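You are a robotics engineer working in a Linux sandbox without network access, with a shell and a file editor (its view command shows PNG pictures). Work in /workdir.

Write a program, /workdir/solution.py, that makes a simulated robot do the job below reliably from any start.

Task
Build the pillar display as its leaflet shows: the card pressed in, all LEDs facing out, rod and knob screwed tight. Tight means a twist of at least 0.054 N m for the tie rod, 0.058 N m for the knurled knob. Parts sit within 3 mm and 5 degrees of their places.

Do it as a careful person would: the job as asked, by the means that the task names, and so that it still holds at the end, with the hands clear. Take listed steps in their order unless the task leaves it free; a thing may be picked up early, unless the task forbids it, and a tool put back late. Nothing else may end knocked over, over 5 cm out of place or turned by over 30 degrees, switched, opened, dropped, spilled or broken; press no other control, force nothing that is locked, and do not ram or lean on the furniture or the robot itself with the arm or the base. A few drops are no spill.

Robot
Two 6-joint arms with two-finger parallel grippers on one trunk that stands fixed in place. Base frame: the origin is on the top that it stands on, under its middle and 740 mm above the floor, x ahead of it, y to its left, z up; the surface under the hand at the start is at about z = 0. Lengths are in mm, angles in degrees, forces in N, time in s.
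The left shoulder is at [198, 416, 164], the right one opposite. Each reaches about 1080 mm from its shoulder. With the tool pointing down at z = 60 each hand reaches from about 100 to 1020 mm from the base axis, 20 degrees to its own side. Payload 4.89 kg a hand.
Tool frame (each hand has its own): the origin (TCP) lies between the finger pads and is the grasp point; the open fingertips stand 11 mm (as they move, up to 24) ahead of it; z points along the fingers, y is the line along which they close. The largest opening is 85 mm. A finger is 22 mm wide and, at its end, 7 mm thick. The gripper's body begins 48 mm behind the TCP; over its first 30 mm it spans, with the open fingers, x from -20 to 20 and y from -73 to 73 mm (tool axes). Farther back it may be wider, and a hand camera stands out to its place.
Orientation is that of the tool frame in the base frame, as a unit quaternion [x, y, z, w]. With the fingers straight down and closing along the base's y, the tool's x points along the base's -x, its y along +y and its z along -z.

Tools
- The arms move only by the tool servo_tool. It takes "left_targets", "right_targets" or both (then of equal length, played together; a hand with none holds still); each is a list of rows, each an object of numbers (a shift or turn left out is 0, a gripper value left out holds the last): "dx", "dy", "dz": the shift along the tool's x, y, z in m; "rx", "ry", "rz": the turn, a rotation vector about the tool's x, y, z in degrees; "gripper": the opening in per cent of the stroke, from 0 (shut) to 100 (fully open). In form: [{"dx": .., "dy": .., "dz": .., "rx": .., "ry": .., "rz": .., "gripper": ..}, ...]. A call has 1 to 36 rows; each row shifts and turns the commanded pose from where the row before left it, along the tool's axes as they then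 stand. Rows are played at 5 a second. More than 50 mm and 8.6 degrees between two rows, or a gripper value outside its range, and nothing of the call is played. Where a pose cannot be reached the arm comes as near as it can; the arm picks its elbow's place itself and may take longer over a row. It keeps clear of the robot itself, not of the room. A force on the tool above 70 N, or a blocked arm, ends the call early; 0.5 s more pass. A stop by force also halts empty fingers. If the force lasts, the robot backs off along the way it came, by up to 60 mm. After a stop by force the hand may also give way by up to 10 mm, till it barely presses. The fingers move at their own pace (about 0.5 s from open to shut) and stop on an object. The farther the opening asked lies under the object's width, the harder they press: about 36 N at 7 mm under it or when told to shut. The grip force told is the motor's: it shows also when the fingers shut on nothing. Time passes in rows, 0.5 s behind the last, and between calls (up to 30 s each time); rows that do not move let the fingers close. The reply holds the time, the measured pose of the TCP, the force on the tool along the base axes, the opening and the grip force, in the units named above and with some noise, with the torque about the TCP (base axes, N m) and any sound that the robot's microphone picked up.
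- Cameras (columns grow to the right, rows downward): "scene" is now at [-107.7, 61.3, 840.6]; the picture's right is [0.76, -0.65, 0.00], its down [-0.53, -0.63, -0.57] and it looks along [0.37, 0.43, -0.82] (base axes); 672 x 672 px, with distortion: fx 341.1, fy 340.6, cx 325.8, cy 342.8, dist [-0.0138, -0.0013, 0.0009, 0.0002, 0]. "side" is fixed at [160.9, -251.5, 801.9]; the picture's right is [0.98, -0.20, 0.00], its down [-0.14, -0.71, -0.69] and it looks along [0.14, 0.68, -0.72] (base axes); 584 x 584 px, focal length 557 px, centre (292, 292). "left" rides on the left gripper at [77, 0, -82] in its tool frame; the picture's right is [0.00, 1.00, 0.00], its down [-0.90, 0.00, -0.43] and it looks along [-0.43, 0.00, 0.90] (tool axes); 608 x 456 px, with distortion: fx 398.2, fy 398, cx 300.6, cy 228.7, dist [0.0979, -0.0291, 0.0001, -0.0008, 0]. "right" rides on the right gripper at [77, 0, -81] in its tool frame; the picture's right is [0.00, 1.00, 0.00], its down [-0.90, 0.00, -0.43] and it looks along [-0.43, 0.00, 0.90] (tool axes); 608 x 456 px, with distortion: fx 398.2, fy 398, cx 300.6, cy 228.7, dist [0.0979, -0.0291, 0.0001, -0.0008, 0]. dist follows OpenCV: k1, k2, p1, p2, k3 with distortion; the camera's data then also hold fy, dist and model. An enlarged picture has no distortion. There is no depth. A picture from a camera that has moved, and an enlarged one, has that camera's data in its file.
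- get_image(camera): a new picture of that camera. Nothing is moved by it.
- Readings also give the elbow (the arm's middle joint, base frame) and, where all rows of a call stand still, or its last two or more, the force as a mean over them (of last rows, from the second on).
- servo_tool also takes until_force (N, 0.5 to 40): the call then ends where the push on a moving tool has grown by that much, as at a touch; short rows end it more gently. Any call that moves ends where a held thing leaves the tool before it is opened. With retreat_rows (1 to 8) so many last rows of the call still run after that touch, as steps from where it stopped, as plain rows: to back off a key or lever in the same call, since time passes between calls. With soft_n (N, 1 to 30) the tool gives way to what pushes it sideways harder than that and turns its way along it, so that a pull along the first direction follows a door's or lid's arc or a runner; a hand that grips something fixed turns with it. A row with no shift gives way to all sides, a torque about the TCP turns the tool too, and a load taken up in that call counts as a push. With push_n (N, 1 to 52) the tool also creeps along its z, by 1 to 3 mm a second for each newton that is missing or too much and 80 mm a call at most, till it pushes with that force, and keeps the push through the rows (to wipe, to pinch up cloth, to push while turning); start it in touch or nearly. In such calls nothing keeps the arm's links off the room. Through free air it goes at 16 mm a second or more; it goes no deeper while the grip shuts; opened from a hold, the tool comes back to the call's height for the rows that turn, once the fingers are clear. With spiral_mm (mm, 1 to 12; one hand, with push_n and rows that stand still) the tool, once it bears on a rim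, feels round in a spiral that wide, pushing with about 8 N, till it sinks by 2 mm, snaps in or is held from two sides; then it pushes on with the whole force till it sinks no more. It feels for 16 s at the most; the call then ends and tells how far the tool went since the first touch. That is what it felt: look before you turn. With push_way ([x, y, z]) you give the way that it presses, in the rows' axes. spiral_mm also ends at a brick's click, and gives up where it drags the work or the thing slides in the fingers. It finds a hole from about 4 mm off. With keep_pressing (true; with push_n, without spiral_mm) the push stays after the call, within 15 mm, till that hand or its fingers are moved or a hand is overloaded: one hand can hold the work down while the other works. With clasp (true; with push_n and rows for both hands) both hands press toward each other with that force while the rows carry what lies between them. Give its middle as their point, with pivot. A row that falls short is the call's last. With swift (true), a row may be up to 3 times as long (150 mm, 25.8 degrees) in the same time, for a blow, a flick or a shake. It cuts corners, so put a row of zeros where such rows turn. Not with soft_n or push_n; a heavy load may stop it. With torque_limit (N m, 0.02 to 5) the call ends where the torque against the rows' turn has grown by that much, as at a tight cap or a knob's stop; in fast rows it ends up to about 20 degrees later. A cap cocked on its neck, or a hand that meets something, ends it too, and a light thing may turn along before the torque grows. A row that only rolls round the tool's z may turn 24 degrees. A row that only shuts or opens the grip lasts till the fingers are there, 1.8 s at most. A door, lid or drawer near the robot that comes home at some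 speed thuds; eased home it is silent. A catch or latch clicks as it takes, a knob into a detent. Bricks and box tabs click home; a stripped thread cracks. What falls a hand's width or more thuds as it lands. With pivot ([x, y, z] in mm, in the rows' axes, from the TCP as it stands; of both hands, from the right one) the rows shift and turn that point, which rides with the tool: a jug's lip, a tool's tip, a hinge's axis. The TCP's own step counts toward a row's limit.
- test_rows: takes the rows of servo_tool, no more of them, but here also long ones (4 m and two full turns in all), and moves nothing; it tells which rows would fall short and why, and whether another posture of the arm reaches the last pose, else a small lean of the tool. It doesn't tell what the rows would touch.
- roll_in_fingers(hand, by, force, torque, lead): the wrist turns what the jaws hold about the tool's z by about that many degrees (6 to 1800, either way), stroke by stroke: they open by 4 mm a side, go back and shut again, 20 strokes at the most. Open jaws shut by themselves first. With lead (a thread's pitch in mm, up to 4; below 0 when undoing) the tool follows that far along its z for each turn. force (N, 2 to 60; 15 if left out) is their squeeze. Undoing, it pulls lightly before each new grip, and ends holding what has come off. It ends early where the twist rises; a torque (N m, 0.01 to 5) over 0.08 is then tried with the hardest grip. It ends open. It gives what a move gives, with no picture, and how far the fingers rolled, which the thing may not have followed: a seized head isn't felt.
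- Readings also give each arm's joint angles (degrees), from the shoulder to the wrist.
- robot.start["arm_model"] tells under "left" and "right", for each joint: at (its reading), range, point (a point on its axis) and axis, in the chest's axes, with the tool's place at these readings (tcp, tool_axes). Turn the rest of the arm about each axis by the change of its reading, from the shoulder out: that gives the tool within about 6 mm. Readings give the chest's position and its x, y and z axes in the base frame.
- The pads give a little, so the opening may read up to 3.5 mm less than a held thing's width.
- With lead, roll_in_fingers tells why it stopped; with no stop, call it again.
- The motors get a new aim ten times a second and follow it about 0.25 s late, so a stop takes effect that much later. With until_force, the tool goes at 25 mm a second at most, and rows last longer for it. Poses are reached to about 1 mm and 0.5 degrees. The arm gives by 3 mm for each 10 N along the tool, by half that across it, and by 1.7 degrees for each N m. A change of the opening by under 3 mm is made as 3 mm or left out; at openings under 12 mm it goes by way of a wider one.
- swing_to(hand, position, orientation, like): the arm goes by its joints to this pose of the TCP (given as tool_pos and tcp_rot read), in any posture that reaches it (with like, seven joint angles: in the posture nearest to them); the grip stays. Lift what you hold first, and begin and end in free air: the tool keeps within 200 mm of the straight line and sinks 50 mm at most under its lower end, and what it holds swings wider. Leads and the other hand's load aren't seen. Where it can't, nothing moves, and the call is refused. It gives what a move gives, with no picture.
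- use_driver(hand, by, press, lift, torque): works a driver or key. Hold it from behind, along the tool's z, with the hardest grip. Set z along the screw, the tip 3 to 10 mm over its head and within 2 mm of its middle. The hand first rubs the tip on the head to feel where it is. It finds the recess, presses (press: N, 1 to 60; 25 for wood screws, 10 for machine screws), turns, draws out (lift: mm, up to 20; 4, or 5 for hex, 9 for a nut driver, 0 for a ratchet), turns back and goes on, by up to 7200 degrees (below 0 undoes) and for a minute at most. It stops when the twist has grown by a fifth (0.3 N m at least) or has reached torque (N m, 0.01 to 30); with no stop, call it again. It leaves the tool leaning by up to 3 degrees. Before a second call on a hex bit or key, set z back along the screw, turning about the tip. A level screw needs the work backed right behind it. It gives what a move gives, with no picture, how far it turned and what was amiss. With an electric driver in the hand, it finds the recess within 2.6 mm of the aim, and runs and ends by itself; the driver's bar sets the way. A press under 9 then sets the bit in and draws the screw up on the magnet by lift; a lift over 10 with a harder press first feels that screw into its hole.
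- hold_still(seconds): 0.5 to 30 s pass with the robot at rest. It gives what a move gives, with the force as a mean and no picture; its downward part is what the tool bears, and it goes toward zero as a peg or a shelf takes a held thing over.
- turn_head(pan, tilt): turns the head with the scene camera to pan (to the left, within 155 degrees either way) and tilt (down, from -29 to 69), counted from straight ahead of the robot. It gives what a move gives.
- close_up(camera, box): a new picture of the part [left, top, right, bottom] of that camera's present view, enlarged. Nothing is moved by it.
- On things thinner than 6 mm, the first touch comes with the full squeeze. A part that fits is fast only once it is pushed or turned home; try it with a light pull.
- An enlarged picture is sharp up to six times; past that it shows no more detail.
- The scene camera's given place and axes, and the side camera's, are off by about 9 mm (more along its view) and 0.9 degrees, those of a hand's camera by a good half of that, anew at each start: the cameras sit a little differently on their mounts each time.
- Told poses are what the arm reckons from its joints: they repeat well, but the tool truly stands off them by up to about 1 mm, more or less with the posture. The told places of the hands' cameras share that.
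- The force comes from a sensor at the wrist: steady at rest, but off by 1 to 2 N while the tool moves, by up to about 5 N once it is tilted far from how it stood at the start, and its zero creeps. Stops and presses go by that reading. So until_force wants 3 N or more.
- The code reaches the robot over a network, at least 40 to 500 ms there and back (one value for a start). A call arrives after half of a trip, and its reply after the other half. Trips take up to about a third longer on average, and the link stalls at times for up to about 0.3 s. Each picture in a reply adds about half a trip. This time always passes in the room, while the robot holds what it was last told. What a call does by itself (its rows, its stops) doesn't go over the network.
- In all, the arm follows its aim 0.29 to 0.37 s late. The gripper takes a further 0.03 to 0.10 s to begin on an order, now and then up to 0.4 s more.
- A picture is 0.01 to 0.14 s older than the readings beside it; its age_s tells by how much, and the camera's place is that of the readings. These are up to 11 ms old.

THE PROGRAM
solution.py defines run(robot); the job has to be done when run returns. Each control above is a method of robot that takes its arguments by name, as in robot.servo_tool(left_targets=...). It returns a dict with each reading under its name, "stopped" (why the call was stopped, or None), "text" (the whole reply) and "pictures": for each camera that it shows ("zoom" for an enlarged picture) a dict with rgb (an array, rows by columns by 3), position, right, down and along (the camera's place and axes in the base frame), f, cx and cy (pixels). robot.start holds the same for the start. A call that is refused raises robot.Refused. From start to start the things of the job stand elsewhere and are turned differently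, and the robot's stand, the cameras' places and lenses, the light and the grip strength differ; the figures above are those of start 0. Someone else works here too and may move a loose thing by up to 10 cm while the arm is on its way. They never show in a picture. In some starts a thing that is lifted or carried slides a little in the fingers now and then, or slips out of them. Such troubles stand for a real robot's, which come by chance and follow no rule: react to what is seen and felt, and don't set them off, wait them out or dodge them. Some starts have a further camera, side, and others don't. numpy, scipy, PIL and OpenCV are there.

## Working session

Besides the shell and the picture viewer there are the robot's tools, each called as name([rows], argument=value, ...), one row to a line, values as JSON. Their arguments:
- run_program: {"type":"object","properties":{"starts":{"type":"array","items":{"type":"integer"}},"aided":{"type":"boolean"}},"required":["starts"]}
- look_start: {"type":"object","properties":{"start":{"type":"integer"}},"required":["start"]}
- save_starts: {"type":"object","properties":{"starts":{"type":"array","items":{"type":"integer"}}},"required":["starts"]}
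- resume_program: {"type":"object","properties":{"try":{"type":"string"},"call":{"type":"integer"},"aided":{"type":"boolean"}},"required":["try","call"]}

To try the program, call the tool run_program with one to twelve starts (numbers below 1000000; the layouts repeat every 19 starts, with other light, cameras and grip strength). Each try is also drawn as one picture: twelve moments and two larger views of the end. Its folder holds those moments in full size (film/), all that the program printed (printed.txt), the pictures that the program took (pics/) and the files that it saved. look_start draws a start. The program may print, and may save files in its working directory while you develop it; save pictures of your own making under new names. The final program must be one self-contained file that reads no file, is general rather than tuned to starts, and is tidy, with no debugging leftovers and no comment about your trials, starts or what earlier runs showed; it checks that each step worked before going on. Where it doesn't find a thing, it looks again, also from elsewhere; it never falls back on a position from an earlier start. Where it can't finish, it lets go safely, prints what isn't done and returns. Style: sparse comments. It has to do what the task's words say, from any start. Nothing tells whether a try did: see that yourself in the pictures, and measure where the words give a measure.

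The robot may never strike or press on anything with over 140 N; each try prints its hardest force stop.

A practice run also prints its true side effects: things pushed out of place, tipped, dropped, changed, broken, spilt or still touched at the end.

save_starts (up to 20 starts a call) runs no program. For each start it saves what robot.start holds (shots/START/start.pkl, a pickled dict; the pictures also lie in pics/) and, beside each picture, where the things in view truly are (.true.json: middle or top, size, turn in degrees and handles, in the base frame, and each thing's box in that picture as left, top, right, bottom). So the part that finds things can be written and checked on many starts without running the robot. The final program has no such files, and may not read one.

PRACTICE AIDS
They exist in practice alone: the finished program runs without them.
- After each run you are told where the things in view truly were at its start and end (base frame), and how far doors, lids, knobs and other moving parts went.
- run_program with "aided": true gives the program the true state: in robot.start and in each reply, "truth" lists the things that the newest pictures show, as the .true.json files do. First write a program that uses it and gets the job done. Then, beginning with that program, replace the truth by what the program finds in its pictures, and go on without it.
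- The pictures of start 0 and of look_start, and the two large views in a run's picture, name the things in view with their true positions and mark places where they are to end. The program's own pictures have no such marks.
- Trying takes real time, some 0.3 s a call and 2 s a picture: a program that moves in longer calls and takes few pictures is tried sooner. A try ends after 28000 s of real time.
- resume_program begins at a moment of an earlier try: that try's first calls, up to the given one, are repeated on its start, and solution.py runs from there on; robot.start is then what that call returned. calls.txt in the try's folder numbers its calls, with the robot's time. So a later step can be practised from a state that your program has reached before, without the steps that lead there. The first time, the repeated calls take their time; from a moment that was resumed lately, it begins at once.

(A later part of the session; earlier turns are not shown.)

```bash
cd /workdir && wc -l src/*.py && cat src/a_shapes.py src/b_arm.py
```

```text
   233 src/a_shapes.py
   231 src/b_arm.py
   320 src/c_plan.py
   201 src/d_view.py
   181 src/e_find.py
   303 src/ee_stray.py
   251 src/f_rig.py
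   370 src/g_sight.py
   474 src/h_job.py
  2564 total
"""Builds the pillar display: card, tie rod, four posts, four LED modules, cap and knob.

Lengths are in mm and angles in degrees; poses are 4 x 4 matrices.
"""
import itertools
import math
from contextlib import suppress
from functools import lru_cache

import cv2
import numpy as np
from scipy.optimize import least_squares
from scipy.spatial.transform import Rotation

UP = np.array([0.0, 0.0, 1.0])


class Trouble(Exception):
    """A step did not work."""


# ---------------------------------------------------------------- poses

def shift(x=0.0, y=0.0, z=0.0):
    T = np.eye(4)
    T[:3, 3] = x, y, z
    return T


def turn(x=0.0, y=0.0, z=0.0):
    T = np.eye(4)
    T[:3, :3] = Rotation.from_rotvec([x, y, z], degrees=True).as_matrix()
    return T


def flat(x, y, yaw, z=0.0):
    return shift(x, y, z) @ turn(z=yaw)


def twist(v):
    return shift(*v[:3]) @ turn(*v[3:6])


def untwist(T):
    return np.r_[T[:3, 3], Rotation.from_matrix(T[:3, :3]).as_rotvec(degrees=True)]


def apply(T, points):
    return np.asarray(points, float) @ T[:3, :3].T + T[:3, 3]


def yaw_of(T):
    return math.degrees(math.atan2(T[1, 0], T[0, 0]))


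def norm(v):
    return np.linalg.norm(v, axis=-1)


def unit(v):
    return v / np.maximum(norm(v), 1e-9)[..., None]


def lattice(xs, ys, zs):
    return np.array(list(itertools.product(xs, ys, zs)), float)


def raised(T, height):
    return shift(z=height) @ T


def gap(A, B):
    """Distance and angle between two poses."""
    v = untwist(inv(A) @ B)
    return norm(v[:3]), norm(v[3:])


def blend(A, B, f):
    v = untwist(inv(A) @ B)
    return A @ twist(f * v)


inv = np.linalg.inv
DOWN = turn(y=180)


# ---------------------------------------------------------------- the kit

def box(hx, hy, z0, z1, x=0.0, y=0.0):
    return np.array([[x - hx, y - hy, z0], [x + hx, y + hy, z1]], float)


def outline(hx, hy, z, x=0.0, y=0.0):
    c = [(x + i * hx, y + j * hy, z) for i, j in ((-1, -1), (1, -1), (1, 1), (-1, 1))]
    return [(c[k], c[(k + 1) % 4]) for k in range(4)]


def uprights(hx, hy, z0, z1, x=0.0, y=0.0):
    return [((x + i * hx, y + j * hy, z0), (x + i * hx, y + j * hy, z1)) for i in (-1, 1) for j in (-1, 1)]


def circle(r, z, x=0.0, y=0.0, n=16):
    c = [(x + r * math.cos(a), y + r * math.sin(a), z) for a in np.linspace(0, 2 * math.pi, n + 1)]
    return list(zip(c, c[1:]))


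def cross(z, outer, groove, core):
    """The section of a corner post."""
    quarter = [(core, groove), (outer, groove), (outer, outer), (groove, outer), (groove, core)]
    c = [tuple(p) for a in range(0, 360, 90) for p in apply(flat(0, 0, a, z), np.c_[quarter, np.zeros(5)])]
    return list(zip(c, c[1:] + c[:1]))


def slab(hx, hy, z0, z1, y=0.0):
    return outline(hx, hy, z0, y=y) + uprights(hx, hy, z0, z1, y=y) + outline(hx, hy, z1, y=y)


class Shape:
    """Boxes, round pieces (radius, foot, top) and the edges that show in pictures."""

    def __init__(self, boxes=(), rounds=(), edges=()):
        self.boxes = np.array(list(boxes) + [box(r, r, a, b) for r, a, b in rounds])
        self.screens = np.array(list(boxes) + [box(0.7 * r, 0.7 * r, a, b) for r, a, b in rounds])
        self.rounds = rounds
        self.edges = np.array(edges, float).reshape(-1, 2, 3)
        self.bounds = np.array([self.boxes[:, 0].min(0), self.boxes[:, 1].max(0)])
        self.height = self.bounds[1, 2]


CORNERS = ((1, 1), (-1, 1), (-1, -1), (1, -1))
POST_HOLES = ((0, -32), (0, 32), (-55, -32), (-55, 32))
RACK_SLOTS = (-81, -27, 27, 81)

SHAPES = {
    'base': Shape(
        [box(65, 65, 0, 34), box(20.1, 4.5, 34, 42, y=17)],
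        edges=outline(65, 65, 34) + outline(20.1, 4.5, 42, y=17)
        + [e for i, j in CORNERS for e in outline(8.95, 8.95, 34, 37.5 * i, 37.5 * j)]),
    'holder': Shape([box(80, 55, 0, 28)], edges=outline(80, 55, 28) + outline(80, 55, 0)),
    'rack': Shape([box(50, 105, 0, 28)], edges=outline(50, 105, 28) + outline(50, 105, 0)),
    'card': Shape(
        [box(20, 1, 7, 59), box(16, 1, 0, 7), box(13, 3.5, 34, 52)],
        edges=slab(20, 1, 7, 59) + outline(16, 1, 0) + slab(13, 3.5, 34, 52)),
    'rod': Shape(rounds=[(5.95, 7.1, 123), (3, 125.2, 155.5), (2.1, 155.5, 157.1), (3, 0, 6)]),
    'post': Shape(
        [box(7.5, 7.5, 0, 141)],
        edges=uprights(7.5, 7.5, 2, 139) + cross(141, 6.65, 3, 3.55) + cross(1.4, 7.5, 2.1, 3.55)),
    'module': Shape(
        [box(29.4, 2.5, 0, 120, y=-4), box(33, 1.5, 1.3, 118.7), box(24.5, 2.5, 2, 118, y=4)],
        edges=slab(29.4, 2.5, 0, 120, y=-4) + slab(33, 1.5, 1.3, 118.7)[:8] + outline(32.4, 0.8, 120)[1::2]
        + slab(24.5, 2.5, 2, 118, y=4)),
    'cap': Shape(
        [box(49.5, 49.5, 0, 12), box(17, 17, 12, 26)],
        edges=slab(49.5, 49.5, 0, 12) + outline(17, 17, 26) + circle(3.4, 26, n=8)),
    'knob': Shape(rounds=[(13.6, 0, 17)]),
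}

SEATS = {
    'card': [shift(0, 17, 35.5)],
    'rod': [shift(z=26.5)],
    'post': [shift(37.5 * i, 37.5 * j, 14) for i, j in CORNERS],
    'module': [turn(z=a) @ shift(0, -37.5, 34) for a in (0, 90, 180, 270)],
    'cap': [shift(z=148.5)],
    'knob': [shift(z=174.5)],
}
# How far above its seat a part meets the mouth that takes it.
STROKE = {'card': 6.5, 'rod': 7.5, 'post': 20, 'module': 121, 'cap': 35, 'knob': 9}
# Turns about its own axis that leave a part the same.
TURNS = {'card': (0,), 'post': range(0, 360, 90), 'module': (0,), 'cap': range(0, 360, 90),
         'rod': range(0, 360, 45), 'knob': range(0, 360, 45)}
ORDER = ('card', 'rod') + ('post',) * 4 + ('module',) * 4 + ('cap', 'knob')


class Thing:
    """A thing that lies on the table (no parent) or rides on another thing or in a hand."""

    def __init__(self, kind, local, parent=None):
        self.kind, self.local, self.parent = kind, local, parent
        self.shape = SHAPES[kind]
        self.home = None if parent is None else (parent, local)
        self.views, self.sunk = [], 0  # for a part that went astray: the pictures that show it, and how deep it may stick

    @property
    def T(self):
        return self.local if self.parent is None else self.parent.T @ self.local

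    def attach(self, parent, T):
        self.parent = parent
        self.local = T if parent is None else inv(parent.T) @ T

    @property
    def astray(self):
        return self.parent is None and bool(self.views)

    @property
    def upright(self):
        return self.T[2, 2] > 0.85

    def corners(self):
        return apply(self.T, lattice(*self.shape.bounds.T))

    def drawn(self, G, distance):
        """The tool's pose in a grasp G, drawn back the way that the part comes out."""
        return shift(*distance * (self.T[:3, 2] if self.upright else UP)) @ self.T @ G


def end_for_end(part):
    return shift(z=part.shape.height) @ turn(y=180)


def stock(holder, rack):
    """The parts as they come, standing in the two holders."""
    parts = [Thing('card', shift(55, 32, 4), holder), Thing('rod', shift(54, -33, 4), holder)]
    parts += [Thing('post', shift(x, y, 4), holder) for x, y in POST_HOLES]
    return parts + [Thing('module', shift(0, y, 4), rack) for y in RACK_SLOTS]


def box_distances(points, T, boxes):
    """Signed distance from each point to the nearest of the boxes at pose T."""
    p = (points - T[:3, 3]) @ T[:3, :3]
    best = np.inf
    for low, high in boxes:
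        d = np.abs(p - (low + high) / 2) - (high - low) / 2
        best = np.minimum(best, norm(np.maximum(d, 0)) + np.minimum(d.max(-1), 0))
    return best


def fill(low, high, largest):
    """Balls (x, y, z, radius) that fill a box."""
    low, high = np.minimum(low, high), np.maximum(low, high)
    r = min((high - low).min() / 2, largest)
    axes = [np.linspace(a + r, b - r, math.ceil((b - a - 2 * r) / (1.5 * r) - 1e-6) + 1) for a, b in zip(low, high)]
    return np.array([(*p, r) for p in itertools.product(*axes)])


# ---------------------------------------------------------------- the arms

PAD = 12.0  # a grasp's point lies this far ahead of the TCP
SAG = 24.0  # how far a part may slide in the fingers and still be held
HOVER = SAG + 8
OVERHEAD = 190.0  # above everything on the table
MAST = np.array([(0, 0, 35, 62), (45, 0, 100, 45), (-55, 0, 100, 45)]
                + [(13 - 0.2 * z, 0, z, 40) for z in range(140, 800, 50)] + [(-140, 0, 860, 100)], float)


def fingertip(opening):
    """How far the fingers' ends are ahead of the TCP."""
    return math.sqrt(57 ** 2 - (opening / 2 - 5) ** 2) - 32.5


def finger_boxes(opening):
    half, tip = opening / 2, fingertip(opening)
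    one = [((-11, half, tip - 7), (11, half + 7, tip)), ((-11, half, tip - 38), (11, half + 14, tip - 6)),
           ((-14, half + 2, tip - 58), (14, half + 32, tip - 40)), ((-18, 20, -84), (18, 65 + opening / 8, -56)),
           ((-18, half / 2 + 8, -58), (18, half / 2 + 48, tip - 58))]
    one = np.array(one, float)
    return np.sort(np.concatenate([one, one * (1, -1, 1)]), axis=1)


def hand_balls(opening, known={}):
    """The gripper and its camera as balls in the tool frame, margins included."""
    key = round(opening)
    if key not in known:
        balls = [fill(low, high, 5 if high[2] > -30 else 10) for low, high in finger_boxes(key)]
        balls = np.concatenate(balls) + (0, 0, 0, 1)
        body = [(0, 0, -74, 28), (0, 22, -74, 27), (0, -22, -74, 27), (0, 0, -115, 44), (0, 0, -155, 46),
                (83, 0, -96, 26), (55, 0, -112, 22), (-44, 0, -102, 31)]
        known[key] = np.concatenate([balls, body])
    return known[key]


def part_balls(shape, T, sag=SAG):
    """A part held at pose T in the tool frame as balls, with the room that it takes if it slides down."""
    low, high = shape.bounds
    balls = fill(np.minimum(low, -6) * (1, 1, 0) - sag * UP, np.maximum(high, 6), 9)
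    return np.c_[apply(T, balls[:, :3]), balls[:, 3]]


class Arm:
    """A UR5e in its elbow-up posture.

    A config is (heading, reach and height of the wrist, pitch, lean, roll), angles in radians.
    """
    UPPER, FORE, SHOULDER, ASIDE, WRIST, TOOL = 425.0, 392.0, 164.0, 134.0, 100.0, 242.0
    HOUSING = (70.0, 115.0, 160.0)

    def __init__(self, name, foot):
        self.name, self.foot = name, np.array([foot[0], foot[1], 0.0])
        self.side = -1.0 if name == 'left' else 1.0
        self.column = np.array([(*foot[:2], z, r) for z, r in ((15, 80), (80, 66), (160, 66), (195, 62))])
        self.T, self.aim = np.eye(4), np.eye(4)
        self.opening, self.shut = 85.0, False
        self.held, self.gripped, self.slid = None, 0.0, 0.0
        self.eye, self.calibrated = np.eye(4), False

    def axes(self, heading, pitch):
        zero = np.zeros_like(heading)
        ahead = np.stack([np.cos(heading), np.sin(heading), zero], -1)
        left = np.stack([-np.sin(heading), np.cos(heading), zero], -1)
        c, s = np.cos(pitch)[..., None], np.sin(pitch)[..., None]
        return ahead, left, c * ahead - s * UP, -s * ahead - c * UP

    def config(self, T):
        x, z = T[..., :3, 0], T[..., :3, 2]
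        w = T[..., :3, 3] - self.TOOL * z - self.foot
        reach = np.sqrt(np.maximum(w[..., 0] ** 2 + w[..., 1] ** 2 - self.ASIDE ** 2, 0))
        heading = np.arctan2(w[..., 1], w[..., 0]) - self.side * np.arctan2(self.ASIDE, reach)
        heading = (heading + math.pi) % (2 * math.pi) - math.pi
        ahead, left, _, _ = self.axes(heading, heading)
        pitch = np.arctan2(-(z * ahead).sum(-1), -z[..., 2])
        link = self.axes(heading, pitch)[2]
        lean = np.arcsin(np.clip((z * left).sum(-1), -1, 1))
        roll = np.arctan2((x * np.cross(z, link)).sum(-1), -(x * link).sum(-1))
        return np.stack([heading, reach, w[..., 2], pitch, lean, roll], -1)

    def pose(self, c):
        heading, reach, height, pitch, lean, roll = np.moveaxis(c, -1, 0)
        ahead, left, link, down = self.axes(heading, pitch)
        z = np.cos(lean)[..., None] * down + np.sin(lean)[..., None] * left
        x = np.sin(roll)[..., None] * np.cross(z, link) - np.cos(roll)[..., None] * link
        T = np.zeros(heading.shape + (4, 4))
        T[..., :3, 0], T[..., :3, 1], T[..., :3, 2], T[..., 3, 3] = x, np.cross(z, x), z, 1
        T[..., :3, 3] = (self.foot + reach[..., None] * ahead + self.side * self.ASIDE * left
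                         + height[..., None] * UP + self.TOOL * z)
        return T

    def links(self, T):
        """For poses T: the room left to the joints' limits, and the links as balls."""
        heading, reach, height, pitch, lean, roll = np.moveaxis(self.config(T), -1, 0)
        ahead, left, link, _ = self.axes(heading, pitch)
        inward = self.side * left
        a, h = reach - self.WRIST * np.cos(pitch), height + self.WRIST * np.sin(pitch) - self.SHOULDER
        span = np.maximum(np.hypot(a, h), 40)
        lift = np.arctan2(a, h) - np.arccos(
            np.clip((span ** 2 + self.UPPER ** 2 - self.FORE ** 2) / (2 * span * self.UPPER), -1, 1))
        room = np.minimum.reduce([
            span - 162, 800 - span, reach - 50, 3 * (166 - np.degrees(np.abs(heading))),
            3 * (168 - np.degrees(np.abs(roll))), 3 * (np.degrees(lift) + 88), 3 * (66 - np.degrees(np.abs(lean)))])
        shoulder = self.foot + self.SHOULDER * UP
        elbow = shoulder + self.UPPER * (np.sin(lift)[:, None] * ahead + np.cos(lift)[:, None] * UP)
        wrist = shoulder + a[:, None] * ahead + h[:, None] * UP
        hand, z = T[:, :3, 3] - self.TOOL * T[:, :3, 2], T[:, :3, 2]
        balls = [(shoulder + s * inward, 64) for s in self.HOUSING]
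        balls += [(shoulder + f * (elbow - shoulder) + 138 * inward, 60) for f in np.linspace(0.1, 0.9, 7)]
        balls += [(elbow + s * inward, 72) for s in (7, 80, 150)]
        balls += [(elbow + f * (wrist - elbow) + 7 * inward, 54) for f in np.linspace(0.15, 0.9, 6)]
        balls += [(wrist + s * inward, 54) for s in (-15, 60, 130)]
        balls += [(wrist + self.ASIDE * inward - 25 * link, 54), (hand - 50 * link, 54),
                  (hand - 20 * z, 54), (hand + 45 * z, 50)]
        return room, np.stack([np.c_[p, np.full(len(p), r)] for p, r in balls], 1)

    def carried(self, T, balls):
        """Balls given in the tool frame, at poses T."""
        points = np.einsum('nij,kj->nki', T[:, :3, :3], balls[:, :3]) + T[:, None, :3, 3]
        return np.concatenate([points, np.broadcast_to(balls[:, 3:], points.shape[:2] + (1,))], -1)

    def body(self, T, opening):
        """The hand as a few large balls, with the margin that the robot keeps to itself."""
        hand = [(0, 0, -80, 44), (0, 0, -120, 54), (83, 0, -96, 35), (-44, 0, -102, 41)]
        for s in (-1, 1):
            hand += [(0, s * (opening / 2 + 7), 8, 29), (0, s * (opening / 2 + 18), -28, 32),
                     (0, s * (50 + opening / 8), -62, 34)]
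        return self.carried(T, np.array(hand))

    def bulk(self, T):
        """The whole arm as large balls, with what it holds."""
        balls = [self.links(T)[1], self.body(T, 85)]
        if self.held:
            *half, top = self.held.shape.bounds[1]
            axis = apply(self.held.local, lattice((0,), (0,), np.linspace(0, top, 4)))
            balls.append(self.carried(T, np.c_[axis, np.full(4, norm(half) + 10)]))
        return np.concatenate(balls, 1)

    def collar_gaps(self, balls):
        """For each pose, the least gap between the balls and the wide part of the first joint, just over the table."""
        d = np.stack([norm(balls[..., :2] - self.foot[:2]) - 99, np.abs(balls[..., 2] - 77) - 39], -1)
        return (norm(np.maximum(d, 0)) + np.minimum(d.max(-1), 0) - balls[..., 3]).min(1)


def ball_gaps(a, b):
    """The least gap between balls a (poses, balls, 4) and balls b, for each pose."""
    d = norm(a[:, :, None, :3] - b[..., None, :, :3]) - a[:, :, None, 3] - b[..., None, :, 3]
    return d.min((1, 2))


def walls(ends):
    far, left, right = ends
    return [(np.eye(4), np.array([b], float)) for b in (
        [(far - 10, -3000, 0), (3000, 3000, 3000)], [(-3000, left + 20, 0), (3000, 3000, 3000)],
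        [(-3000, -3000, 0), (3000, right - 20, 3000)])]


class World:
    """What stands where, and how much room an arm has among it."""

    def __init__(self, arms):
        self.arms, self.things, self.fixed, self.margin = arms, [], [], 0.0
        self.shunned = {arm: [] for arm in arms}  # poses that an arm has failed to get to

    def other(self, arm):
        return self.arms[arm is self.arms[0]]

    def fence(self, leaflet, ends):
        """Takes in the walls, the leaflet and whatever stands beyond the kit on either side."""
        ys = [t.T[1, 3] for t in self.things] + [leaflet[1, 3]]
        spans = [(-228, 228), (-3000, min(ys) - leaflet[1, 3] - 260), (max(ys) - leaflet[1, 3] + 260, 3000)]
        self.fixed = [(leaflet @ turn(y=35), np.array([[(0, a, -10), (60, b, 40)], [(-14, a, 40), (60, b, 345)]]))
                      for a, b in spans]
        self.fixed += [(leaflet, np.array([[(120, a, 0), (200, b, 170)]], float)) for a, b in spans[:1]]
        self.fixed += [(np.eye(4), np.array([b], float)) for b in (
            [(150, -3000, 0), (3000, min(ys) - 200, 75)], [(150, max(ys) + 200, 0), (3000, 3000, 75)])]
        self.fixed += walls(ends)

    def on(self, parent, kind=None):
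        return [t for t in self.things if t.parent is parent and kind in (None, t.kind)]

    def solids(self, ignore=()):
        loose = [t for t in self.things if not isinstance(t.parent, Arm) and t not in ignore]
        return [(t.T, t.shape.boxes) for t in loose] + self.fixed

    def ball_room(self, balls, ignore=(), cap=40.0):
        room = np.minimum((balls[..., 2] - balls[..., 3]).min(-1) + 1, cap)
        for T, boxes in self.solids(ignore):
            corners = apply(T, lattice(*zip(boxes[:, 0].min(0), boxes[:, 1].max(0))))
            reach = balls[..., 3:] + cap
            near = ((balls[..., :3] > corners.min(0) - reach) & (balls[..., :3] < corners.max(0) + reach)).all(-1)
            if near.any():
                picked = balls[near]
                np.minimum.at(room, np.nonzero(near)[0], box_distances(picked[:, :3], T, boxes) - picked[:, 3])
        return room

    def room(self, arm, poses, opening, ignore=(), load=None):
        """The least free distance at each pose; below zero it is out of reach or touches something."""
        T = np.array(poses).reshape(-1, 4, 4)
        room, links = arm.links(T)
        whole = np.concatenate([links, arm.body(T, opening)], 1)
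        columns = np.concatenate([a.column for a in self.arms])
        shoulder = 0.6 * links[:, 1:2] + 0.4 * links[:, 2:3] + (0, 0, 0, 10)
        upper = np.concatenate([links[:, :10] - (0, 0, 0, 6), shoulder], 1)
        room = np.minimum.reduce([room, ball_gaps(whole[:, 22:], upper),
                                  ball_gaps(whole[:, 13:], columns), ball_gaps(whole[:, 3:], MAST)]) - self.margin
        live = room > -5
        if live.any():
            hand = hand_balls(opening) if load is None else np.concatenate([hand_balls(opening), load])
            hand = arm.carried(T[live], hand)
            room[live] = np.minimum.reduce([room[live], self.ball_room(links[live], ignore),
                                            self.ball_room(hand, ignore, 20.0),
                                            *(a.collar_gaps(hand) for a in self.arms)])
            if load is not None:
                robot = np.concatenate([links[live, :10], np.tile(arm.column, (live.sum(), 1, 1))], 1)
                room[live] = np.minimum(room[live], ball_gaps(hand[:, -len(load):], robot) - 6)
        return room

    def swing(self, arm, ignore=()):
        """The headings that the arm can turn to before its shoulder sweeps into something."""
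        now = arm.config(arm.T)[0]
        headings = now + np.radians(np.arange(-200, 201))
        inward = arm.side * arm.axes(headings, headings)[1]
        balls = [np.c_[arm.foot + arm.SHOULDER * UP + s * inward, np.full(len(inward), 64)] for s in arm.HOUSING]
        room = self.ball_room(np.stack(balls, 1), ignore) - self.margin / 2
        tight = room < min(room[200], 1) - 0.01
        above, below = np.nonzero(tight[200:])[0], np.nonzero(tight[200::-1])[0]
        return (headings[201 - below[0]] if len(below) else -math.pi,
                headings[199 + above[0]] if len(above) else math.pi)
```

```bash
cd /workdir && cat src/c_plan.py
```

```text
# ---------------------------------------------------------------- choosing grasps

SPARE, LOOSE = 18.0, 8.0  # the opening over a part's width when taking it and when letting go
FIRST_TURN = range(0, 151, 15)  # the steps of the turn that starts a thread


class Grasp:
    """Where the tool is in a part's frame."""

    def __init__(self, yaw, tilt, height, width, aside=0.0, cost=0.0, y=0.0):
        self.G = shift(0, y, height) @ turn(z=yaw) @ shift(aside) @ DOWN @ turn(y=tilt) @ shift(z=-PAD)
        self.width = width
        self.cost = cost + (tilt / 15) ** 2 + abs(aside) / 10


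def above(floor, tilt):
    """The grasp's height at which the lower corner of a tilted finger is at floor."""
    t = math.radians(abs(tilt))
    return floor + 12.5 * math.cos(t) + 11 * math.sin(t)


def grasps(kind, to_seat=True):
    halves, quarters, eighths = (0, 180), range(0, 360, 90), range(0, 360, 45)
    if kind == 'card':
        return [Grasp(a, t, h, 7, math.copysign(s, t), (h - 46) / 4 + s / 3) for a in halves
                for t in (0, 8, -8, 16, -16, 22, -22, 32, -32) for h in (46, 52) for s in (0, 9)]
    if kind == 'rod':
        return [Grasp(a, 0, 108, 12) for a in eighths]
    if kind == 'post':
        return [Grasp(a, t, 121, 15) for a in quarters for t in (0, 15, -15, 28, -28, 42)]
    if kind == 'module':
        return [Grasp(a, t, 106, 13, math.copysign(s, t), 3 * (t > 0), 0.5) for a in halves
                for t in (-16, -22, 22, -32, 32, -42, 42) for s in (4, 10)]
    if kind == 'cap':
        return [Grasp(a, t, above(13.5, t), 34) for a in quarters for t in (0, 14, -14, 28, -28, 42, -42)]
    if kind == 'knob':
        return [Grasp(a, t, above(2, t), 28) for a in eighths for t in ((0,) if to_seat else (0, 20, -20, 38, -38))]
    return [Grasp(a, t, above(35.5, t), 9, y=17) for a in halves for t in (0, 15, -15, 30, -30, 42)]


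def slanted_grasps(kind, across):
    """Grasps for a part that lies or leans, closing along its y or, if across, along its x.

    The fingers come slantwise over its top end and may have to stop short of what it lies on.
    """
    width, half, heights = {
        'card': ((7, 20, (48, 40)), (40, 3.5, (44, 36, 24))), 'rod': ((12, 6, (108, 90, 70, 45)),) * 2,
        'post': ((15, 7.5, (121, 100, 80, 60, 35)),) * 2, 'module': ((13, 33, (104, 85)), (66, 6.5, (100, 80, 60, 40))),
        'cap': ((34, 17, (30,)),) * 2, 'knob': ((28, 14, (19, 9, -2)),) * 2}[kind][across]
    found, tilts = [], (25, 35, 45, 55, 65, 78, 90, 115, 135, 155)
    for yaw, tilt, (rank, height) in itertools.product((0, 180), tilts, enumerate(heights)):
        cos, sin = np.abs(turn(z=tilt)[:2, 0])
        short = (fingertip(width) - PAD) * sin + 11 * cos - half + 0.6
        over = SHAPES[kind].height - height if tilt < 90 else height
        if over * cos > 55 and over * sin < 45:
            continue
        for aside, s in itertools.product({max(short, 0, half - 14), max(0, half - 14), max(short, half - 3)}, (1, -1)):
            found.append(Grasp(yaw + 90 * across, s * tilt, height, width, s * aside, 3 * rank + aside / 2))
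    return found


def lying(part):
    """The poses in which a part lies flat on the table, with its middle over the origin."""
    low, high = part.shape.bounds
    return [shift(z=high[1]) @ turn(x=90) @ turn(z=a) @ shift(z=-high[2] / 2)
            for a in range(0, 360, 90 if high[0] == high[1] else 180)]


def table_seats(spots, rests):
    return [flat(*spot, a) @ rest for spot in spots for a in range(0, 360, 45) for rest in rests]


def stroke_of(part, parent):
    """How far a part is lowered into its place on a parent, or on the table."""
    return 0 if parent is None else STROKE[part.kind] if parent.kind == 'base' else 24


class Option:
    """An arm and a grasp that take a part to a seat on a parent, or to a place on the table."""

    def __init__(self, cost, part, arm, grasp, parent, seat):
        self.cost, self.part, self.arm, self.grasp, self.parent, self.seat = cost, part, arm, grasp, parent, seat
        self.stroke = stroke_of(part, parent)

    @property
    def target(self):
        return self.seat if self.parent is None else self.parent.T @ self.seat


def rises(top):
    return sorted({0, 15, 30, 45, 60, top})


def crowding(room):
    return np.where(room < 0, np.inf, np.maximum(8 - room, 0) ** 2 / 12)


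def cheapest(options):
    return min(filter(None, options), key=lambda o: o.cost, default=None)


class Planner:
    def __init__(self, world):
        self.world = world

    def rate(self, arm, strokes, opening, ignore=(), load=None):
        """The cost of each stroke (a list of poses); infinite where it cannot be made."""
        T = np.array(strokes)
        config, cost = arm.config(T), np.full(len(T), np.inf)
        low, high = self.world.swing(arm, ignore)
        live = (config[..., 0].min(1) >= low) & (config[..., 0].max(1) <= high)
        room = np.full(len(T), np.inf)
        for some in np.array_split(T, [1], axis=1):
            if live.any() and some.size:
                rooms = self.world.room(arm, some[live], opening, ignore, load).reshape(live.sum(), -1)
                room[live] = np.minimum(room[live], rooms.min(1))
                live &= room >= 0
        reach, roll = config[live, 0, 1], config[live, 0, 5]
        cost[live] = crowding(room[live]) + (roll / 2.2) ** 2 + np.maximum(np.abs(reach - 450) - 200, 0) / 60
        for S in self.world.shunned[arm]:
            cost += 8 * (norm((T - S)[..., :3, :] * (200, 200, 200, 1)).max(-1) < 25).any(1)
        return cost

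    def seating(self, part, arm, grasp, parent, seats, extra=0.0):
        """The best of the seats for a part in this grasp, or None."""
        frame, stroke = np.eye(4) if parent is None else parent.T, stroke_of(part, parent)
        G = inv(part.local) if part.parent is arm else grasp.G
        strokes = [[raised(frame @ S @ G, h) for h in rises(stroke + HOVER)] for S in seats]
        if part.shape.rounds and parent and parent.kind == 'base':
            strokes = [poses + [frame @ S @ turn(z=-a) @ G for a in FIRST_TURN] for poses, S in zip(strokes, seats)]
        costs = extra + self.rate(arm, strokes, grasp.width + LOOSE, [part])
        if costs.min() < np.inf:
            under, load = [part, parent] + (self.world.on(parent) if parent else []), part_balls(part.shape, inv(G))
            costs += crowding(self.world.room(arm, [s[2] for s in strokes], grasp.width, under, load))
        if costs.min() < np.inf:
            return Option(costs.min(), part, arm, grasp, parent, seats[costs.argmin()])

    def picks(self, part, *sets):
        """The ways to take a part by any of these sets of grasps, as (cost, arm, grasp), the cheapest first."""
        found, top = [], stroke_of(part, part.parent) + part.sunk + HOVER
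        for arm, choices in itertools.product(self.world.arms, sets):
            def rate(heights, opening):
                return self.rate(arm, [[part.drawn(g.G, h) for h in heights] for g in choices], opening, [part])
            opening = min(choices[0].width + SPARE, 85)
            costs = rate(rises(top), opening)
            choices, costs = [g for g, c in zip(choices, costs) if c < np.inf], costs[costs < np.inf]
            if choices and part.astray:
                costs += rate([1], choices[0].width)
            if choices and part.parent is None:
                costs += 8 * np.isinf(rate((85, 110, 140), opening))
            found += [(c + g.cost + 4 * (not arm.calibrated), arm, g) for c, g in zip(costs, choices) if c < np.inf]
        return sorted(found, key=lambda pick: pick[0])

    def all_picks(self, part):
        sets = [grasps(part.kind, False)] if part.upright else []
        return self.picks(part, *sets, *[slanted_grasps(part.kind, across) for across in (0, 1) if part.astray])

    def best(self, part, picks, parent, seats, extra=0.0):
        """The best way to take a part by one of the picks and bring it to one of the seats, or None."""
        best = None
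        for cost, arm, grasp in picks:
            if best and cost + 0.5 >= best.cost:
                break
            best = cheapest([best, self.seating(part, arm, grasp, parent, seats, cost + extra)])
        return best

    def inset(self, T):
        """How near a place is to a shoulder; what stands there is in the way, so it goes first and comes last."""
        return max(0.0, 330 - min(norm(T[:2, 3] - arm.foot[:2]) for arm in self.world.arms))

    def open_seats(self, part, base):
        """The base, its free seats for a part, and what each costs."""
        taken = [t.local[:3, 3] for t in self.world.on(base, part.kind)]
        seats = [S @ turn(z=a) for S in SEATS[part.kind] if all(norm(S[:3, 3] - p) > 10 for p in taken)
                 for a in TURNS[part.kind]]
        extra = np.array([self.inset(base.T @ S) / 5 for S in seats])
        return base, seats, extra - extra.min()

    def to_base(self, part, base):
        if part.upright:
            return self.best(part, self.picks(part, grasps(part.kind)), *self.open_seats(part, base))

    def next_move(self, kind, base):
        """The best way to bring a part of this kind to the base, or None."""
        parts = [t for t in self.world.things if t.kind == kind and t.parent is not base]
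        parts = [t for t in parts if t.astray] or parts
        for part in sorted(parts, key=lambda t: (t.parent is not None, -self.inset(t.T), t.T[0, 3])):
            option = self.to_base(part, base)
            if option:
                return option

    def relay(self, part, spots, onward, rests=(np.eye(4),)):
        """A way to set a part down at one of the spots, from where onward finds a way on."""
        kept = part.local
        picks = [pick for pick in self.all_picks(part) if any((rest @ pick[2].G)[2, 2] < -0.3 for rest in rests)]
        for spot in spots:
            seats = table_seats([spot], rests)
            while seats and (option := self.best(part, picks, None, seats)):
                part.local = option.seat
                good, part.local = onward(), kept
                if good:
                    return option
                seats = [S for S in seats if S is not option.seat]

    def rescue(self, part, base, spots):
        """A way to bring a stray part, turned round if need be, to the base, its holder or upright onto the table."""
        kept, kind, (parent, seat) = part.local, part.kind, part.home
        ways = [kept] + [kept @ turn(z=180)] * (kind == 'card')
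        ways += [kept @ end_for_end(part)] if kind in ('post', 'module') and kept[2, 2] < 0.5 else []
        for part.local in ways:
            picks = self.all_picks(part)
            option = picks and (
                kind in ('card', 'post') and self.best(part, picks, *self.open_seats(part, base))
                or parent and self.best(part, picks, parent, [seat @ turn(z=a) for a in TURNS[kind]])
                or kind not in ('card', 'rod') and self.relay(part, spots, lambda: self.to_base(part, base)))
            if option:
                return option
        part.local = kept

    def fingertip_drags(self, part):
        """Ways to drag a stray part into the open under the shut fingers, as (arm, tool pose, offset), the best first."""
        touches = []
        for f in (0.5, 0.3, 0.7):
            plumb = apply(part.T, (0, 0, f * part.shape.height)) + lattice((0,), (0,), np.arange(80, -1, -0.5))
            point = plumb[np.argmax(box_distances(plumb, part.T, part.shape.boxes) <= 0)]
            for yaw, tilt, side in itertools.product(range(0, 360, 30), (0, 18, -18, 35, -35), (0, 18, -18)):
                T = flat(*point[:2], yaw, point[2]) @ DOWN @ turn(x=side) @ turn(y=tilt)
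                T = T @ shift(11 * np.sign(tilt), -7 * np.sign(side), -fingertip(0))
                touches.append(((abs(tilt) + 2 * abs(side)) / 10 + 20 * abs(f - 0.5), T))
        touches = sorted(((cost + more + 4 * (not arm.calibrated), arm, T) for arm in self.world.arms
                          for (cost, T), more in zip(touches, self.rate(
                              arm, [[raised(T, h) for h in (1, 20, 40)] for _, T in touches], 0, [part]))
                          if more < np.inf), key=lambda touch: touch[0])[:60]
        skin = apply(part.T, lattice(*np.linspace(*part.shape.bounds, 7).T))
        solids = self.world.solids([part]) + [(shift(*arm.foot), box(90, 90, 0, 200)[None]) for arm in self.world.arms]
        solids.append((np.eye(4), box(100, 3000, 0, 200)[None]))

        def room(offset):
            return min(box_distances(skin + (*offset, 0), T, boxes).min() for T, boxes in solids)
        offsets = [d * turn(z=a)[:2, 0] for d in (25, 50, 85, 130) for a in range(0, 360, 20)]
        offsets = [o for o in offsets if min(room(f * o) for f in (0.2, 0.4, 0.6, 0.8, 1)) > min(room((0, 0)), 4) - 1.5]
        for offset in sorted(offsets, key=lambda o: 0.25 * norm(o) - min(room(o), 45))[:24]:
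            for _, arm, T in touches:
                stroke = [shift(*f * offset, h) @ T for f, h in ((1, 1), (1, 40), (0.25, 1), (0.5, 1), (0.75, 1))]
                if self.rate(arm, [stroke], 0, [part])[0] < np.inf:
                    yield arm, T, offset
                    break

    def drag(self, thing, offset):
        """A way to slide the base by its card slot, or the rack by a module, or None."""
        riders = self.world.on(thing)
        goal = shift(*offset) @ thing.T
        rim = np.array([e[0] + f * (e[1] - e[0]) for e in thing.shape.edges[:4] for f in np.arange(0, 1, 0.1)])
        rim = np.c_[rim[:, :2], np.full(len(rim), 9.0), np.full(len(rim), 1.0)]
        before, after = (self.world.ball_room(np.c_[apply(T, rim[:, :3]), rim[:, 3]][None], [thing] + riders)[0]
                         for T in (thing.T, goal))
        if after < min(before, 6) or (thing.kind == 'base' and riders):
            return None
        handles = [thing] if thing.kind == 'base' else sorted(riders, key=lambda t: self.inset(t.T))
        for handle in handles:
            choices, options = grasps(handle.kind), []
            for arm in self.world.arms:
                here = [handle.T @ g.G for g in choices]
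                costs = self.rate(arm, [[T, raised(T, 36)] for T in here], choices[0].width + SPARE, [handle])
                kept, thing.local = thing.local, goal
                costs += self.rate(arm, [[shift(*offset, h) @ T for h in (0, 36)] for T in here],
                                   choices[0].width + LOOSE, [handle])
                thing.local = kept
                options += [Option(c + g.cost + 4 * (not arm.calibrated), handle, arm, g, None, shift(*offset) @ handle.T)
                            for c, g in zip(costs, choices) if c < np.inf]
            if options:
                return cheapest(options)

    def rehearse(self, base, kinds):
        """How many parts of these kinds can be brought to the base in turn; a part on the table may be relayed."""
        things, arms = self.world.things, self.world.arms
        kept, count = ([(t.parent, t.local) for t in things], [arm.T for arm in arms]), 0
        self.world.margin += 3
        for kind in kinds:
            if kind in ('cap', 'knob'):
                ghost = Thing(kind, base.T @ SEATS[kind][0])
                option = self.to_base(ghost, base)
                ghost = [t for t in things if t.kind == kind]
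            else:
                option = self.next_move(kind, base)
                ghost = [option.part] if option else []
            if option is None:
                break
            for part in ghost:
                part.attach(base, option.target)
            option.arm.T, count = option.target @ option.grasp.G, count + 1
        self.world.margin -= 3
        for thing, (parent, local) in zip(things, kept[0]):
            thing.parent, thing.local = parent, local
        for arm, T in zip(arms, kept[1]):
            arm.T = T
        return count

    def make_room(self, base, rack, kinds):
        """The least offsets of the rack and the base with which the arms get at all seats and parts."""
        foot = min((arm.foot for arm in self.world.arms), key=lambda p: norm(base.T[:3, 3] - p))
        along = rack.T[:2, 1] * np.sign(rack.T[:2, 1] @ (rack.T[:3, 3] - foot)[:2])
        bearing = math.degrees(math.atan2(*(base.T[:3, 3] - foot)[1::-1]))
        outward = [d * turn(z=bearing + a)[:2, 0] for d in (15, 30, 44) for a in (0, 35, -35, 65, -65)]
        still = [np.zeros(2)]
        pairs = itertools.product(still + [d * along for d in range(15, 106, 15) if self.drag(rack, d * along)],
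                                  still + outward)
        kept, best = (rack.local, base.local), (-1, None)
        for pair in sorted(pairs, key=lambda p: norm(p[0]) + 2.5 * norm(p[1])):
            rack.local, base.local = shift(*pair[0]) @ kept[0], kept[1]
            if pair[1].any() and not self.drag(base, pair[1]):
                continue
            base.local = shift(*pair[1]) @ kept[1]
            best = max(best, (self.rehearse(base, kinds), pair), key=lambda b: b[0])
            if best[0] == len(kinds):
                break
        rack.local, base.local = kept
        return best[1]
```

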